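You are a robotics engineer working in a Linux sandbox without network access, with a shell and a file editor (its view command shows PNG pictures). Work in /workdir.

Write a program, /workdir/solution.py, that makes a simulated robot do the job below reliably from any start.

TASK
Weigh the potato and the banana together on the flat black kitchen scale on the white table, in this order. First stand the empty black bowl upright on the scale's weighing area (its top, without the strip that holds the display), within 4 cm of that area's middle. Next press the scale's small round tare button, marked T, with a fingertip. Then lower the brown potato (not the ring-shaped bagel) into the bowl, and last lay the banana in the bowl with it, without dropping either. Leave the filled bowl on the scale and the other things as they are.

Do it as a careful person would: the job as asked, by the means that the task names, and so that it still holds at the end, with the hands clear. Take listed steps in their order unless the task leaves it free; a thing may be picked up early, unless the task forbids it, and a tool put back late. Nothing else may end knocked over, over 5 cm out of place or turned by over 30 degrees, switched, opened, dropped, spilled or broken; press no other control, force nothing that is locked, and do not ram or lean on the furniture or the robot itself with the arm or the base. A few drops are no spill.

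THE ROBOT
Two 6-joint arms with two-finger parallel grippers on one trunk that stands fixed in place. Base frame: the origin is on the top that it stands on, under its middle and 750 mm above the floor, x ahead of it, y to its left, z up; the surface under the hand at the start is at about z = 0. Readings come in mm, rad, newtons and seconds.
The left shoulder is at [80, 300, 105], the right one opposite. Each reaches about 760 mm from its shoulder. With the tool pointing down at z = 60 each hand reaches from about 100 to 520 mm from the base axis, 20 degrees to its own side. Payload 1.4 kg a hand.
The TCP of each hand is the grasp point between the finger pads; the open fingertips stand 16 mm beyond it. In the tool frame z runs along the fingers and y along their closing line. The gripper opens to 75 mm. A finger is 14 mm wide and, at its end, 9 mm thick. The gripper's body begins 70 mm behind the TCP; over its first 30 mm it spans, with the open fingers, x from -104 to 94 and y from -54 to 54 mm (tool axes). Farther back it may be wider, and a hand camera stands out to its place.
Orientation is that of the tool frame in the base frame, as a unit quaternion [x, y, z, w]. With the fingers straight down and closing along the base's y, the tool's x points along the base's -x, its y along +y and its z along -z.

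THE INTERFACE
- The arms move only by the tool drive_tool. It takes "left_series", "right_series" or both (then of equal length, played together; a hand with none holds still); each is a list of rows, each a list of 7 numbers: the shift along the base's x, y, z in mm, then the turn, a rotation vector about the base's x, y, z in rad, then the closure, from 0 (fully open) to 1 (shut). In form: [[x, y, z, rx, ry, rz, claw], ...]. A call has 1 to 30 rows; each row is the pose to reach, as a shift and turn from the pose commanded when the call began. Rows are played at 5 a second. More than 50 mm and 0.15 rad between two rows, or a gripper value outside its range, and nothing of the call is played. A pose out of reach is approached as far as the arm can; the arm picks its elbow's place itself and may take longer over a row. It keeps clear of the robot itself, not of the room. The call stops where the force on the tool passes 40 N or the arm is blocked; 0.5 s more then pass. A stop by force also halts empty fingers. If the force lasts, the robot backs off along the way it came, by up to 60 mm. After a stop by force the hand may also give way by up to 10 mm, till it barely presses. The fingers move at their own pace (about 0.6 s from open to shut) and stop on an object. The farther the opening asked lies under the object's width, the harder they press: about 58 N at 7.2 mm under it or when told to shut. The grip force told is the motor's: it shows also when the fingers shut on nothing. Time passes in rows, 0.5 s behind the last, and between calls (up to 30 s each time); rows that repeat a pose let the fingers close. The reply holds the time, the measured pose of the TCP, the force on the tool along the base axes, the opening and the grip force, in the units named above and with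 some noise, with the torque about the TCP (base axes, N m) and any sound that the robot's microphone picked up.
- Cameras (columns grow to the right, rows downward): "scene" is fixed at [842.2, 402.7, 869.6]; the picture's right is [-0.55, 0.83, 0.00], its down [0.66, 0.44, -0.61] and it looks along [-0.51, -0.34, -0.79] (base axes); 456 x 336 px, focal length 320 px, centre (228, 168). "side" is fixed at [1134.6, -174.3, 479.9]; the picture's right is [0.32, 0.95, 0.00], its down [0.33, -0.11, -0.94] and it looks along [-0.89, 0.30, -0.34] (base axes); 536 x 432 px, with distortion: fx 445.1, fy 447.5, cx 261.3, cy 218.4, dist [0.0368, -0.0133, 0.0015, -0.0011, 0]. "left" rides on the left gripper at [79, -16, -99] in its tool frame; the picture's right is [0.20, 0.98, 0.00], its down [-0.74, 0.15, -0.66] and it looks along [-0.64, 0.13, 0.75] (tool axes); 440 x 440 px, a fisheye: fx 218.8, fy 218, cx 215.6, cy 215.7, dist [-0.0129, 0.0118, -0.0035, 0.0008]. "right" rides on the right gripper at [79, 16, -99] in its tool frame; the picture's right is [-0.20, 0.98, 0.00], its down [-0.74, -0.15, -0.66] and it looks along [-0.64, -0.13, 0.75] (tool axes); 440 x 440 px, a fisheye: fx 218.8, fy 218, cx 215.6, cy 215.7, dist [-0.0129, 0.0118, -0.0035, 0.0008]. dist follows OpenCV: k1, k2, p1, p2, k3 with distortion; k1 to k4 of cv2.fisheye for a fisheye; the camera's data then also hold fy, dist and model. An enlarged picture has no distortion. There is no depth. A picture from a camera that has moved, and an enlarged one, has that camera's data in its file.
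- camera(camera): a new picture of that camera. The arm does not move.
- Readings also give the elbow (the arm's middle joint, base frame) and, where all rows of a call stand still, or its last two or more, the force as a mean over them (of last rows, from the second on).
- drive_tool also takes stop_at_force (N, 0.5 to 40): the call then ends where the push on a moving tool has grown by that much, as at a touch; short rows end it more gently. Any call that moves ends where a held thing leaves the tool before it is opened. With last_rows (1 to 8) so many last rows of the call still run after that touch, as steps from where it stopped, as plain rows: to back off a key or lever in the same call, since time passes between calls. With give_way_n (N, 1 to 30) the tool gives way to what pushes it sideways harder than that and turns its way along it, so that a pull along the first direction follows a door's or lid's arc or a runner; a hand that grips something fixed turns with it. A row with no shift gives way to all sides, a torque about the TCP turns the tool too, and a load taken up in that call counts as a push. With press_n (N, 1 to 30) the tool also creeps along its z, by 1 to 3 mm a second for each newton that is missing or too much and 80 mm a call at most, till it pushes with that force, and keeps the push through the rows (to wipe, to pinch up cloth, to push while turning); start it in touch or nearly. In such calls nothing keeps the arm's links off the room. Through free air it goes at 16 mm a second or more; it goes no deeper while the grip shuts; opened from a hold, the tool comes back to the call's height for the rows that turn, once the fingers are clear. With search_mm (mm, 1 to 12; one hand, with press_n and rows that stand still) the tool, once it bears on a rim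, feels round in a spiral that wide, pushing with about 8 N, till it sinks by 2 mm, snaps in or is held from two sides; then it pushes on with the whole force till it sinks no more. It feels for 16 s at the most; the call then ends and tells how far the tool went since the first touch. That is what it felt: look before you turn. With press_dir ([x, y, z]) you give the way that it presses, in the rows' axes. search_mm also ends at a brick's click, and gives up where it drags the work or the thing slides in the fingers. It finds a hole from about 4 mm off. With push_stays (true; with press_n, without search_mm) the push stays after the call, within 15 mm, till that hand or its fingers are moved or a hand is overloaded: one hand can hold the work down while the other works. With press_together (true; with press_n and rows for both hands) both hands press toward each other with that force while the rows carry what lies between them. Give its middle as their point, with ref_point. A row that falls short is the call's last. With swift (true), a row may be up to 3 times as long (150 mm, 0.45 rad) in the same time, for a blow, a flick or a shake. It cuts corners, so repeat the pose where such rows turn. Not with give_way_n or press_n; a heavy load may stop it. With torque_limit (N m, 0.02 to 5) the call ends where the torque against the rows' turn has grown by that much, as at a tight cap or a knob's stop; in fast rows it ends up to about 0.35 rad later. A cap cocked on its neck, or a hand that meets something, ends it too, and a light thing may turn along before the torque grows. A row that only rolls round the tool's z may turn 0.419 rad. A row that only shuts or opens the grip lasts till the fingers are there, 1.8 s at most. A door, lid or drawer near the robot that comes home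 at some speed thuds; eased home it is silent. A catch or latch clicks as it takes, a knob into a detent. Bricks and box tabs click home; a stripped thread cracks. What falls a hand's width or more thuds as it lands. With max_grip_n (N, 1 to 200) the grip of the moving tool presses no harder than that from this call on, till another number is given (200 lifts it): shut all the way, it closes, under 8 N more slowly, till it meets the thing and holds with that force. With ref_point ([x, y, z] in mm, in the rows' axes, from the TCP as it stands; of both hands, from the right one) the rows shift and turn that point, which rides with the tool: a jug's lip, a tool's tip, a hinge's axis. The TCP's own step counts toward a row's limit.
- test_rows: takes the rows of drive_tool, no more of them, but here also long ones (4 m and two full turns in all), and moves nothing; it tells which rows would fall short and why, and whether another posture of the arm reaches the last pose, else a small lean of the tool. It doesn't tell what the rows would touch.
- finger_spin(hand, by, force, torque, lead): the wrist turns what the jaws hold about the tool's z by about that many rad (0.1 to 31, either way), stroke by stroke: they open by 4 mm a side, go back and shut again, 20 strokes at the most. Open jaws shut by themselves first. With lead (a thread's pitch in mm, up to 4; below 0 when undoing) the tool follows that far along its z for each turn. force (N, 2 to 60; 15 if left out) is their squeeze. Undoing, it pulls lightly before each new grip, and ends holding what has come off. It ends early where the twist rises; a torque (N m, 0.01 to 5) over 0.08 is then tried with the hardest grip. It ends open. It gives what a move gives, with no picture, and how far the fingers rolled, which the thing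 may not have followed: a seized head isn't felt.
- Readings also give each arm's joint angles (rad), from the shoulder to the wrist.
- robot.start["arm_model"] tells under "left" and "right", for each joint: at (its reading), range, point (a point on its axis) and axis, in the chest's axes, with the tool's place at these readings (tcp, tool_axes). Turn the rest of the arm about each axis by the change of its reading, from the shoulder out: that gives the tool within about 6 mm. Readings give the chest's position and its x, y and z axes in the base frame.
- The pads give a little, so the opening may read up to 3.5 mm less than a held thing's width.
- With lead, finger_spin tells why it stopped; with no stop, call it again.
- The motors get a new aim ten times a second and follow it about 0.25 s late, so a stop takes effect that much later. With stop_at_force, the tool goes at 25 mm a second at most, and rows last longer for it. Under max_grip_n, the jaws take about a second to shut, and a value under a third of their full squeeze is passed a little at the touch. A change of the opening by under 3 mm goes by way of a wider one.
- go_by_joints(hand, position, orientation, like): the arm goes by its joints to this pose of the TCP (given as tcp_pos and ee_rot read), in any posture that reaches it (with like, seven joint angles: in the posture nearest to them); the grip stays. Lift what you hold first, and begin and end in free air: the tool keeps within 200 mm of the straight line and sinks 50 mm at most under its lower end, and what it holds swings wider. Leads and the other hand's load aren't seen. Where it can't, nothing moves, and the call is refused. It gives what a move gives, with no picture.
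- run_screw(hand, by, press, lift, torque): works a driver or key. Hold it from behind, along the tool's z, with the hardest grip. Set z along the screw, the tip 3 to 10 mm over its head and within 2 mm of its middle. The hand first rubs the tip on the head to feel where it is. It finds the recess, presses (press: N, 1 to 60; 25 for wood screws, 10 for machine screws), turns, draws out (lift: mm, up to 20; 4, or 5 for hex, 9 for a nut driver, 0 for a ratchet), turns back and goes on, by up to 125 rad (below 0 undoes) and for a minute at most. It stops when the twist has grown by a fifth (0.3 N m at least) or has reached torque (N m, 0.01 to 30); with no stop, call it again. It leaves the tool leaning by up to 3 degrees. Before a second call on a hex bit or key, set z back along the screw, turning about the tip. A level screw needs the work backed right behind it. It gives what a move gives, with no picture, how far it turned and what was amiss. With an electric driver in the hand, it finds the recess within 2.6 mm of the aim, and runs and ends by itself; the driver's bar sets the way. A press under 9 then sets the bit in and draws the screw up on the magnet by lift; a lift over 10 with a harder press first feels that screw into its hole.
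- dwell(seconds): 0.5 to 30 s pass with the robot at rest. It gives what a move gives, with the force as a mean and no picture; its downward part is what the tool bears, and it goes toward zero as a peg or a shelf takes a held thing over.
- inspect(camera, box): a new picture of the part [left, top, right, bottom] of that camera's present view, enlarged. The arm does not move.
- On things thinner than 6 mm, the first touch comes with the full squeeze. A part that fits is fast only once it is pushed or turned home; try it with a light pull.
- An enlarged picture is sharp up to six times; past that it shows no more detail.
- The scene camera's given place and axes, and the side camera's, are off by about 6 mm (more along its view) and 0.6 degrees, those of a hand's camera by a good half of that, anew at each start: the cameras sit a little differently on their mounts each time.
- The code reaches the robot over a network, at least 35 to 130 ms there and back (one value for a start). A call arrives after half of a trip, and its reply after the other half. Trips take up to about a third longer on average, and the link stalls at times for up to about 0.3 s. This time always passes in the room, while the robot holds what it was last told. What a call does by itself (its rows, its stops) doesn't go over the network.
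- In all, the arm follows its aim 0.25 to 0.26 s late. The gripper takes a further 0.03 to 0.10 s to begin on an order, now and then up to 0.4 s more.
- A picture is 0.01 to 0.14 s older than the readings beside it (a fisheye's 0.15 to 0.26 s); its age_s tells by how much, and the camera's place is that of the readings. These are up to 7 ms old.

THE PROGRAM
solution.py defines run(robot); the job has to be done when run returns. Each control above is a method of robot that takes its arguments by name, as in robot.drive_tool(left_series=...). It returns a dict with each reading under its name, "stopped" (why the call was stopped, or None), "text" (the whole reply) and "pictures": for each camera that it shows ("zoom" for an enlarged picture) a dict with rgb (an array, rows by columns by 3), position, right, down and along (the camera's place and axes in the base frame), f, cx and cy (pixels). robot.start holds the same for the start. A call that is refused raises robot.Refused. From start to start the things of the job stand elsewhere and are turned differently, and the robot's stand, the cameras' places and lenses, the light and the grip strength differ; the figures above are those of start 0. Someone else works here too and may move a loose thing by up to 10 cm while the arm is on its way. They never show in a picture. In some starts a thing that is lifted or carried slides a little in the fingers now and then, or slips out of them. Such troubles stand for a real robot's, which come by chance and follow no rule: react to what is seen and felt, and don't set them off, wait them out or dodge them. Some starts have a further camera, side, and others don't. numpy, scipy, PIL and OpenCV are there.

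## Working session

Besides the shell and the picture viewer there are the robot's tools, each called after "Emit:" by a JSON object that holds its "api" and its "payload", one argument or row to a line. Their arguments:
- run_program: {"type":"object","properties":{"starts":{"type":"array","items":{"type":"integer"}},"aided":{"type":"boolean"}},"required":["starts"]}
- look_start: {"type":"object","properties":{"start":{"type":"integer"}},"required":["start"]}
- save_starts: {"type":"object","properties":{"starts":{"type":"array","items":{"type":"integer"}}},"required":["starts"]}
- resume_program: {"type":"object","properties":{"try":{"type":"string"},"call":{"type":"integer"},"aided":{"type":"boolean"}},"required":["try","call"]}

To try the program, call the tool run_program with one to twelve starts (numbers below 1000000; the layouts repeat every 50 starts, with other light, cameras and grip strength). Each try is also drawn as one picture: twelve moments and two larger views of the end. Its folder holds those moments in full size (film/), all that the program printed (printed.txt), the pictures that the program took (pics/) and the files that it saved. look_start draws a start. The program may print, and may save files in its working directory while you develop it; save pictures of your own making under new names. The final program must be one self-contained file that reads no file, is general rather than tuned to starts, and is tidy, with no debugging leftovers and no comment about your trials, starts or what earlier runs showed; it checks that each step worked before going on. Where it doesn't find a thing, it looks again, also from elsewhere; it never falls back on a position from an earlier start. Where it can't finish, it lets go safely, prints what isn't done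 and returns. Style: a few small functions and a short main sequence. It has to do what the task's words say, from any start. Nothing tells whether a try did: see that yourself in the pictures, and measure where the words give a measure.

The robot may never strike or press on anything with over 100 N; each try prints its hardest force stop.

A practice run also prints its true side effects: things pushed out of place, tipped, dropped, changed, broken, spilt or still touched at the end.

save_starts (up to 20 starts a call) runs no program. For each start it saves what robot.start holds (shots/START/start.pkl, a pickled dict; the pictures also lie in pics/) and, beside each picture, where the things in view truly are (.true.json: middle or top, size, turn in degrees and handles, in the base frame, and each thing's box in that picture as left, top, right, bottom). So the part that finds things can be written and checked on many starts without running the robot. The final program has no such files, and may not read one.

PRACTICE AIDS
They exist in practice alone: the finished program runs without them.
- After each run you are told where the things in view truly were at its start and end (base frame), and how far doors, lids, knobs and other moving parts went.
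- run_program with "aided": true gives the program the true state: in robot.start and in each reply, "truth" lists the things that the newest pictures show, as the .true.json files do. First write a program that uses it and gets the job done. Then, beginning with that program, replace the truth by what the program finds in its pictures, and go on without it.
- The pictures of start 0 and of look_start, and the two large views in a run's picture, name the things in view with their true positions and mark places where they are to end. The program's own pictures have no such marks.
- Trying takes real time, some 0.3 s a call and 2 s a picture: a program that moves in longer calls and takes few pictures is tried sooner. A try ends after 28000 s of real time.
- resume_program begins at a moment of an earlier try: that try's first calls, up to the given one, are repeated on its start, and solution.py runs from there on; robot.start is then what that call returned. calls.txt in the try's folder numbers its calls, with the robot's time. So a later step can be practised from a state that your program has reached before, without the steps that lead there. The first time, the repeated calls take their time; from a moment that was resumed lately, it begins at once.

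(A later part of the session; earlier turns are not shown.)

View /workdir/runs/026_start49/film.png

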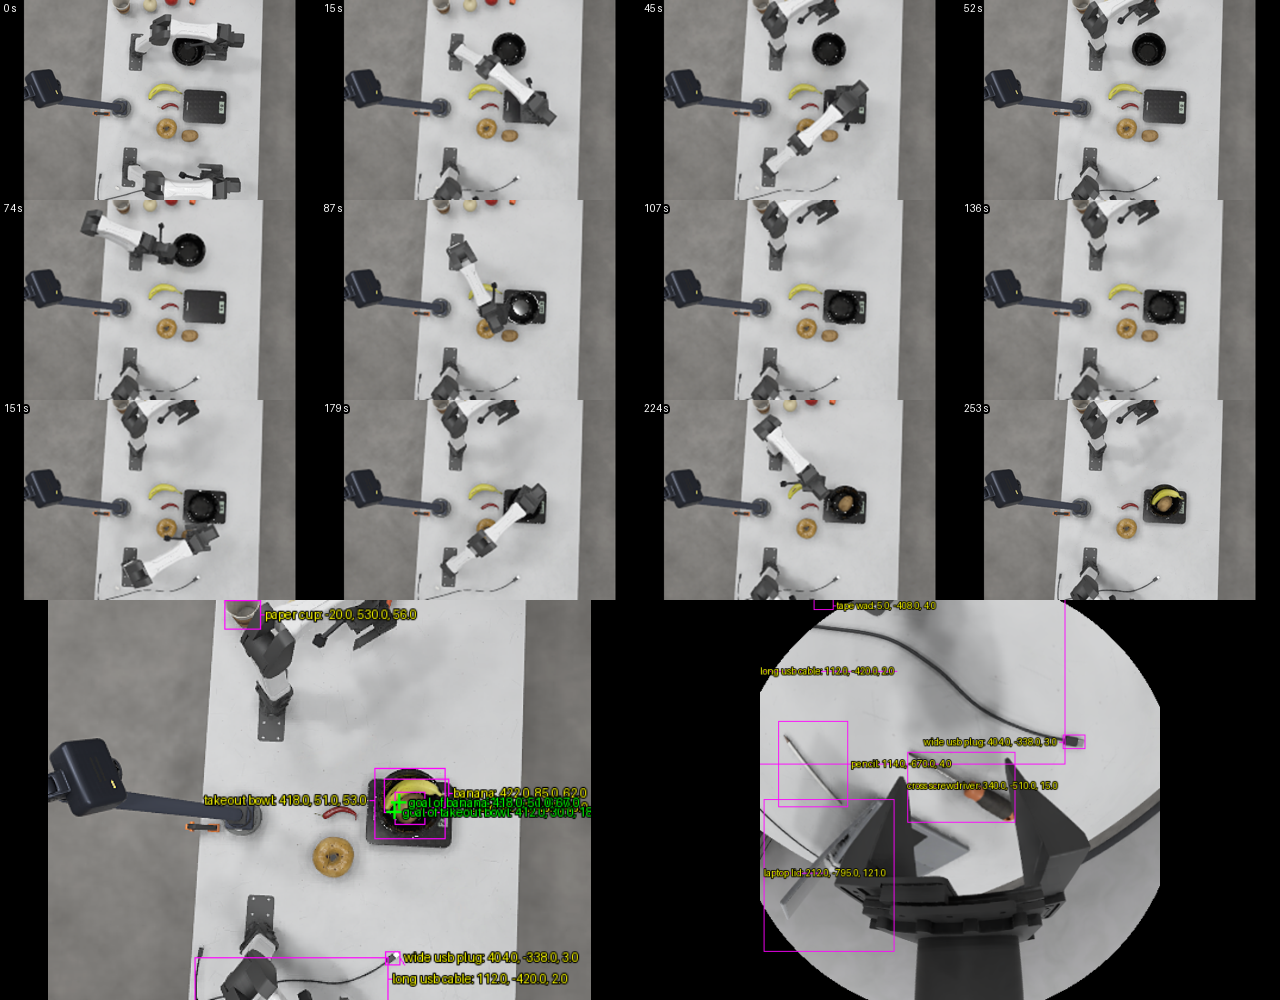

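View /workdir/runs/026_start47/film.png

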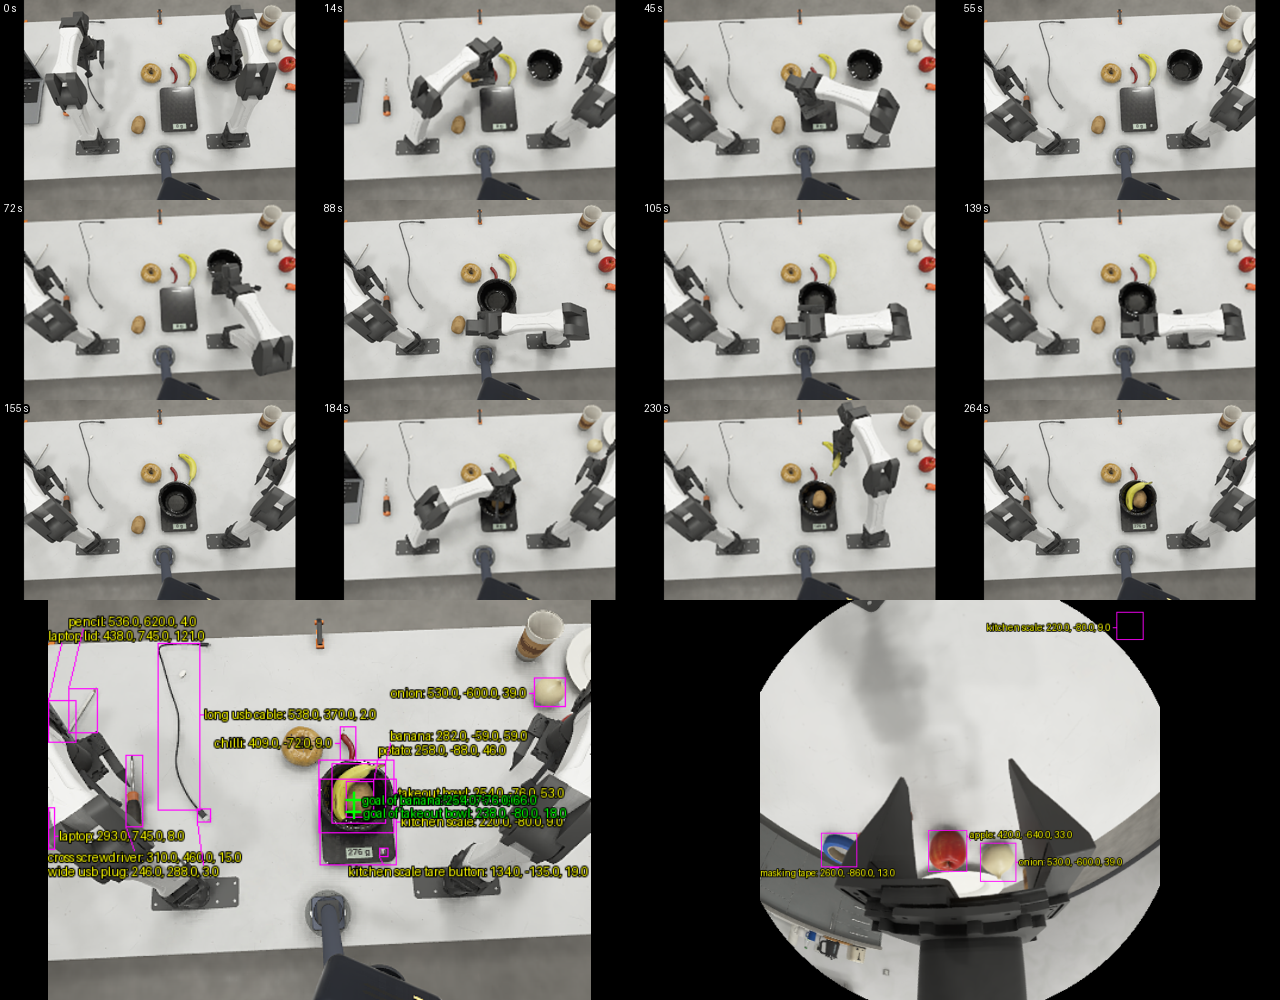

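```bash
cd /workdir && cmp solution.py runs/026_start49/solution.py && echo "same as tried" && sed -n 1,330p solution.py
```

```text
same as tried
"""Weigh a potato and a banana together in a bowl on a kitchen scale.

Lengths are in mm, poses are 4 x 4 matrices in the robot's base frame.
"""
import itertools
from collections import namedtuple
from contextlib import suppress

import cv2
import numpy as np
from numpy.linalg import inv, norm
from scipy.ndimage import map_coordinates
from scipy.optimize import least_squares, minimize
from scipy.spatial.transform import Rotation


class Trouble(Exception):
    """A step could not be done."""


# ---------------------------------------------------------------- geometry

def pose(position=(0, 0, 0), turn=(0, 0, 0)):
    """The pose with this position and this rotation vector."""
    matrix = np.eye(4)
    matrix[:3, :3] = cv2.Rodrigues(np.array(turn, float))[0]
    matrix[:3, 3] = position
    return matrix


def turned(axis, degrees):
    return pose(turn=np.eye(3)["xyz".index(axis)] * np.radians(degrees))


def raised(where, height):
    return pose((0, 0, height)) @ where


def apply(where, points):
    return np.asarray(points, float) @ where[:3, :3].T + where[:3, 3]


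def carried(where, balls):
    """Balls (rows of x, y, z, radius) moved by this pose."""
    return np.c_[apply(where, balls[:, :3]), balls[:, 3]]


def bottom(balls):
    return np.min(balls[:, 2] - balls[:, 3])


def distance(first, second):
    return norm(first[:3, 3] - second[:3, 3])


def difference(goal, start):
    """The shift and the turn, in base axes, that lead from start to goal."""
    turn = Rotation.from_matrix(goal[:3, :3] @ start[:3, :3].T).as_rotvec()
    return np.r_[goal[:3, 3] - start[:3, 3], turn]


def nudged(start, step):
    """The inverse of difference."""
    return pose(start[:3, 3] + step[:3], step[3:]) @ pose(-start[:3, 3]) @ start


def heading(vector):
    return np.degrees(np.arctan2(vector[1], vector[0]))


def circle(radius, height=0.0, count=72):
    angle = np.linspace(0, 2 * np.pi, count, endpoint=False)
    return np.c_[radius * np.cos(angle), radius * np.sin(angle), np.full(count, height)]


def polyline(corners, count):
    """Evenly spaced rows along the line through these rows."""
    corners = np.array(corners, float)
    run = np.r_[0, np.cumsum(norm(np.diff(corners[:, :2], axis=0), axis=1))]
    return np.column_stack([np.interp(np.linspace(0, run[-1], count), run, c) for c in corners.T])


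# ---------------------------------------------------------------- the things

# All in the thing's own frame: outline(eye) gives the points of its outline as
# seen from the eye and the outward direction at each; balls make up its body;
# turns are the ways it may lie. least is the share of the outline that must show,
# height that of its frame over the table, width the fingers' opening when they hold it.
Thing = namedtuple("Thing", "name colour outline balls turns least height width")

PAN_MIDDLE = np.array([-18.0, 0.0, 0.0])        # from the middle of the scale's top
DISPLAY_MIDDLE = np.array([86.0, 0.0, 0.0])
BUTTON_TOP = np.array([86.0, 55.0, 3.0])
BOWL_RADIUS = 85.5
BOWL_INSIDE = polyline([(0, -66), (52, -66), (58, -60), (61, -50), (64, -30), (69, -10), (75, 0), (85.5, 0)], 60)
BOWL_BALLS = np.c_[np.r_[circle(50, -70, 16), circle(BOWL_RADIUS, 0, 16)], np.zeros(32)]
POTATO_BALLS = np.c_[circle(1, 0, 16) * [18.5, 6.5, 0], np.full(16, 24.0)]
BANANA_BALLS = polyline([                       # from the blossom end to the stem
    (-67, -35, 0, 7), (-62, -29, 0, 11), (-52, -17, 0, 14.3), (-41, -7, 0, 16.3),
    (-28, 1, 0, 17.7), (-14, 7, 0, 18.5), (0, 10.5, 0, 18.5), (16, 9.5, 0, 18),
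    (31, 6, 0, 17.4), (45, 0, 0, 16.7), (58, -7, 0, 14.2), (65, -10, 0, 10),
    (72, -14, 0, 6), (83, -24, 0, 4.5), (94, -34, 0, 4)], 40)


def box_outline(length, width, corner, count):
    spread = np.linspace(-1, 1, count)
    rows = [(x, s * width / 2, 0, 0, s, 0) for x in spread * (length / 2 - corner) for s in (1, -1)]
    rows += [(s * length / 2, y, 0, s, 0, 0) for y in spread * (width / 2 - corner) for s in (1, -1)]
    return np.hsplit(np.array(rows), 2)


def free_edge(points, outward, eye, undercut):
    """Of a top edge, the part that is not seen against the thing's own side."""
    free = ((eye - points) * outward).sum(1) < undercut * (eye[2] - points[:, 2])
    return points[free], outward[free]


def scale_outline(eye):
    edge, outward = free_edge(*box_outline(220, 170, 24, 18), eye, 0.03)
    window, inward = box_outline(24, 60, 4, 8)
    return np.r_[edge, window + DISPLAY_MIDDLE], np.r_[outward, -inward]


def bowl_outline(eye):
    return free_edge(circle(BOWL_RADIUS, -3), circle(1), eye, 0.35)


def balls_outline(balls):
    def outline(eye):
        sight = balls[:, :3] - eye
        reach = norm(sight, axis=1, keepdims=True)
        sight, sine = sight / reach, np.minimum(balls[:, 3:] / reach, 0.99)
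        first = np.cross(sight, [0.6, 0.8, 0.01])
        first /= norm(first, axis=1, keepdims=True)
        ring = circle(1, 0, 40)[:, :, None, None]
        outward = ring[:, 0] * first + ring[:, 1] * np.cross(sight, first)
        rays = sight * np.sqrt(1 - sine ** 2) + outward * sine
        depth = (np.arcsin(sine.T) - np.arccos(np.clip(rays @ sight.T, -1, 1))) * reach.T
        seen = depth.max(-1) < 0.1
        points, outward = (eye + rays * reach * np.sqrt(1 - sine ** 2))[seen], outward[seen]
        once = np.unique(np.floor(points / 5), axis=0, return_index=True)[1]
        return points[once], outward[once]
    return outline


def turns(span, step, flips=(0,)):
    return [turned("z", yaw) @ turned("x", flip) for yaw in range(0, span, step) for flip in flips]


SCALE = Thing("scale", "not green", scale_outline, None, turns(360, 5), 0.55, 18.0, None)
BOWL = Thing("bowl", "dark", bowl_outline, BOWL_BALLS, turns(1, 1), 0.42, 70.0, 11.0)
POTATO = Thing("potato", "brown", balls_outline(POTATO_BALLS), POTATO_BALLS, turns(180, 15), 0.68, 24.0, 59.0)
BANANA = Thing("banana", "yellow", balls_outline(BANANA_BALLS), BANANA_BALLS, turns(360, 8, (0, 180)), 0.55, 17.5, 30.0)


# ---------------------------------------------------------------- seeing

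ON_TABLE = np.array([30, 30, 0.01, 1e-4, 1e-4, 0.5])    # how far a fit may shift and turn a thing
NEAR_TABLE = np.array([30, 30, 3, 0.025, 0.025, 0.5])
ASKEW = np.array([30, 30, 10, 0.1, 0.1, 0.5])
ANY_WAY = np.array([30, 30, 30, 0.3, 0.3, 0.3])
IN_HAND = np.array([1, 0.7, 1, 0.008, 0.05, 0.015])     # about the TCP, in the tool's axes


def ramp(value, zero, one):
    return np.clip((value - zero) / (one - zero), 0, 1)


class Picture:
    """A camera's picture, as maps of the colours that tell the things apart."""

    def __init__(self, data):
        self.data = data
        self.pose = np.vstack([np.column_stack([data[k] for k in ("right", "down", "along", "position")]),
                               [0, 0, 0, 1]])
        rgb = cv2.GaussianBlur(data["rgb"].astype(np.float32), (0, 0), 0.7)
        least = rgb.min(2)
        low, high = np.percentile(least, [80, 97])
        rgb /= np.median(rgb[(least >= low) & (least <= high)], axis=0) + 1
        hue, saturation, value = cv2.split(cv2.cvtColor(rgb, cv2.COLOR_RGB2HSV))
        coloured = ramp(saturation, 0.18, 0.36) * ramp(value, 0.12, 0.25)
        dark = 1.3 * (1 - np.minimum(rgb.mean(2), 1))
        green = ramp(rgb[..., 1] - np.maximum(rgb[..., 0], rgb[..., 2]), 0.015, 0.05) * ramp(saturation, 0.3, 0.22)
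        self.maps = {"light": value, "dark": dark, "not green": dark - 0.8 * green,
                     "brown": coloured * ramp(hue, 20, 26) * ramp(hue, 48, 43),
                     "yellow": coloured * ramp(hue, 44, 49) * ramp(hue, 85, 75)}

    def project(self, points):
        """The pixels (column, row) of these points."""
        x, y, z = np.moveaxis(apply(inv(self.pose), points), -1, 0)
        data, radius = self.data, np.hypot(x, y) + 1e-9
        if data.get("model") == "fisheye":
            angle = np.arctan2(radius, z)
            factor = angle * np.polyval([*data["dist"][::-1], 1], angle ** 2) / radius
        else:
            factor = 1 / np.maximum(z, 1e-3)
        return np.stack([data["cx"] + data["f"] * x * factor,
                         data["cy"] + data.get("fy", data["f"]) * y * factor], -1)

    def sample(self, image, pixels):
        """The image's values at these pixels; nan outside the picture."""
        values = map_coordinates(image, [pixels[..., 1], pixels[..., 0]], order=1, cval=np.nan)
        if self.data.get("model") == "fisheye":
            values[norm(pixels - [self.data["cx"], self.data["cy"]], axis=-1) > 1.08 * self.data["f"]] = np.nan
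        return values


def area(picture, thing, where, radius):
    """How many square mm of the thing's colour show on the level disc of this radius."""
    disc = np.concatenate([circle(ring, 0, 3 * ring) for ring in range(2, radius, 2)])
    return 4 * np.nansum(picture.sample(picture.maps[thing.colour], picture.project(apply(where, disc))))


def candidates(picture, thing, middle, reach, height, count=4):
    """The level poses near the middle at which the thing's outline matches the picture best."""
    step = 2.5
    grid = np.arange(-reach - 130, reach + 130, step)
    x, y = np.meshgrid(middle[0] + grid, middle[1] + grid)
    view = picture.sample(picture.maps[thing.colour], picture.project(np.dstack([x, y, np.full_like(x, height)])))
    view = np.nan_to_num(view, nan=0.3).astype(np.float32)
    points, outward = thing.outline(np.array([0, 0, 1e5]))
    scores = []
    for turn in thing.turns:
        kernel = np.zeros((121, 121), np.float32)
        for offset in (-7, -4, 4, 7):
            cell = np.rint(apply(turn, points + offset * outward) / step).astype(int) + 60
            np.add.at(kernel, (cell[:, 1], cell[:, 0]), -np.sign(offset) / (2 * len(points)))
        scores.append(cv2.filter2D(view, -1, kernel))
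    best, which = np.max(scores, axis=0), np.argmax(scores, axis=0)
    best[np.maximum(abs(x - middle[0]), abs(y - middle[1])) > reach] = -1
    for _ in range(count):
        cell = np.unravel_index(best.argmax(), best.shape)
        if best[cell] > 0.15:
            yield pose((x[cell], y[cell], height)) @ thing.turns[which[cell]]
        best[np.hypot(x - x[cell], y - y[cell]) < 30] = -1


def edges_near(picture, thing, where, reach):
    """For the outline's points: the strongest edge across it, the normal in pixels, and whether that edge is sharp."""
    eye = apply(inv(where), picture.pose[:3, 3])
    points, outward = thing.outline(eye)
    up = points - eye if thing.colour in ("brown", "yellow") else np.array([[0, 0, 1]])
    pixels, out, along = (picture.project(apply(where, points + offset))
                          for offset in (0, outward, np.cross(outward, up / norm(up, axis=1, keepdims=True))))
    out, along = out - pixels, along - pixels
    normal = along[:, ::-1] * [1, -1] / (norm(along, axis=1, keepdims=True) + 1e-9)
    normal *= np.sign((normal * out).sum(1, keepdims=True))
    per_mm = max(np.median(norm(along, axis=1)), 0.6) if len(points) else 1.0
    probe = pixels[:, None] + np.linspace(-reach, reach, 81)[:, None] * per_mm * normal[:, None]
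    inside, outside = (picture.sample(picture.maps[thing.colour], probe + s * normal[:, None]) for s in (-1, 1))
    fall = np.nan_to_num(inside - outside)
    return points, probe[np.arange(len(points)), fall.argmax(1)], normal / per_mm, fall.max(1) > 0.12


def fit(picture, thing, guess, freedom, pivot=None):
    """Pull the thing's outline onto the picture's edges. Gives the pose and the share that lies on an edge."""
    pivot = pose(guess[:3, 3]) if pivot is None else pivot
    freedom = freedom * (1, 1, 1, 1, 1, thing is not BOWL)

    def placed(values):
        return pivot @ pose(*np.split(values * freedom, 2)) @ inv(pivot) @ guess

    def misses(values):
        return ((picture.project(apply(placed(values), points)) - edges) * normals).sum(1)[sharp]

    step = np.zeros(6)
    for reach in (14, 10, 6, 4, 3):
        points, edges, normals, sharp = edges_near(picture, thing, placed(step), reach)
        if sharp.sum() < 8:
            return guess, 0.0
        step = least_squares(lambda values: np.r_[misses(values), values], step, loss="cauchy", f_scale=reach / 4).x
    on_edge = abs(misses(step)) < (2.5 if thing.colour in ("brown", "yellow") else 1.2)
    return placed(step), on_edge.sum() / len(points)


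def find(picture, thing, middle, reach, height=None, freedom=ON_TABLE, guesses=()):
    """The thing's pose near the middle, or None where too little of it shows."""
    fits = []
    for guess in [*guesses, *candidates(picture, thing, middle, reach, height or thing.height)]:
        where, share = fit(picture, thing, guess, freedom)
        fits.append((where, share - 0.02 * norm((difference(where, guess) / freedom)[2:5]) ** 2))
    where, share = max(fits, key=lambda found: found[1], default=(None, 0.0))
    return where if share > thing.least else None


# ---------------------------------------------------------------- the arms

JOINTS = [0, 1, 3, 4, 5, 6]     # the readings list a seventh joint that does not move
OPEN = 75.0
SQUEEZE = 25.0                  # N
CLEAR = 102.0                   # the height above which a hand passes everything on the table
FINGERS_DOWN = turned("y", 180)
FINGER = np.linspace((16, -6, 6, 7), (-64, -104, 20, 31), 11)   # sections: z, least and greatest x, thickness
BODY_AND_CAMERA = [*itertools.product((-104, -60, -20, 20), (-54, 0, 54), (-72,)),
                   *itertools.product((64, 94), (-31, 31), (-84, -114))]


def hand_balls(gap, margin=0.0):
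    """The gripper with its fingers this far apart, as balls in the tool frame."""
    points = [(x, side * (gap / 2 + y), z) for z, least, greatest, thickness in FINGER
              for x in np.linspace(least, greatest, 3) for y in (0, thickness) for side in (1, -1)]
    return np.array([(*point, margin) for point in points + BODY_AND_CAMERA])


class Arm:
    """One arm. Its poses are true ones: the readings, less the errors that calibrate finds."""

    def __init__(self, robot, side):
        self.robot, self.side, self.reply = robot, side, robot.start
        model, chest = robot.start["arm_model"][side], np.array(robot.start["chest position"])
        self.rest, self.limits, self.axes, self.pivots = (
            np.array(model[key])[JOINTS] for key in ("at", "range", "axis", "point"))
        self.pivots += chest
        self.limits[2, 0] = 0.42        # the elbow stays bent
        self.rest_tool = pose(chest + model["tcp"], Rotation.from_matrix(np.transpose(model["tool_axes"])).as_rotvec())
        self.mount = inv(self.read_tool()) @ Picture(robot.start["pictures"][side]).pose
        self.errors = np.zeros(8)       # of the six joints, and of the foot in x and y
        self.gap = OPEN
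        self.load = np.zeros((0, 4))    # the balls of what it holds, in the tool frame
        self.taken_at = None

    def read(self, name):
        return np.array(self.reply[f"{self.side}_{name}"])

    def read_tool(self):
        return pose(self.read("tcp_pos"), Rotation.from_quat(self.read("ee_rot")).as_rotvec())

    def angles(self):
        return self.read("joint angles")[JOINTS]
```

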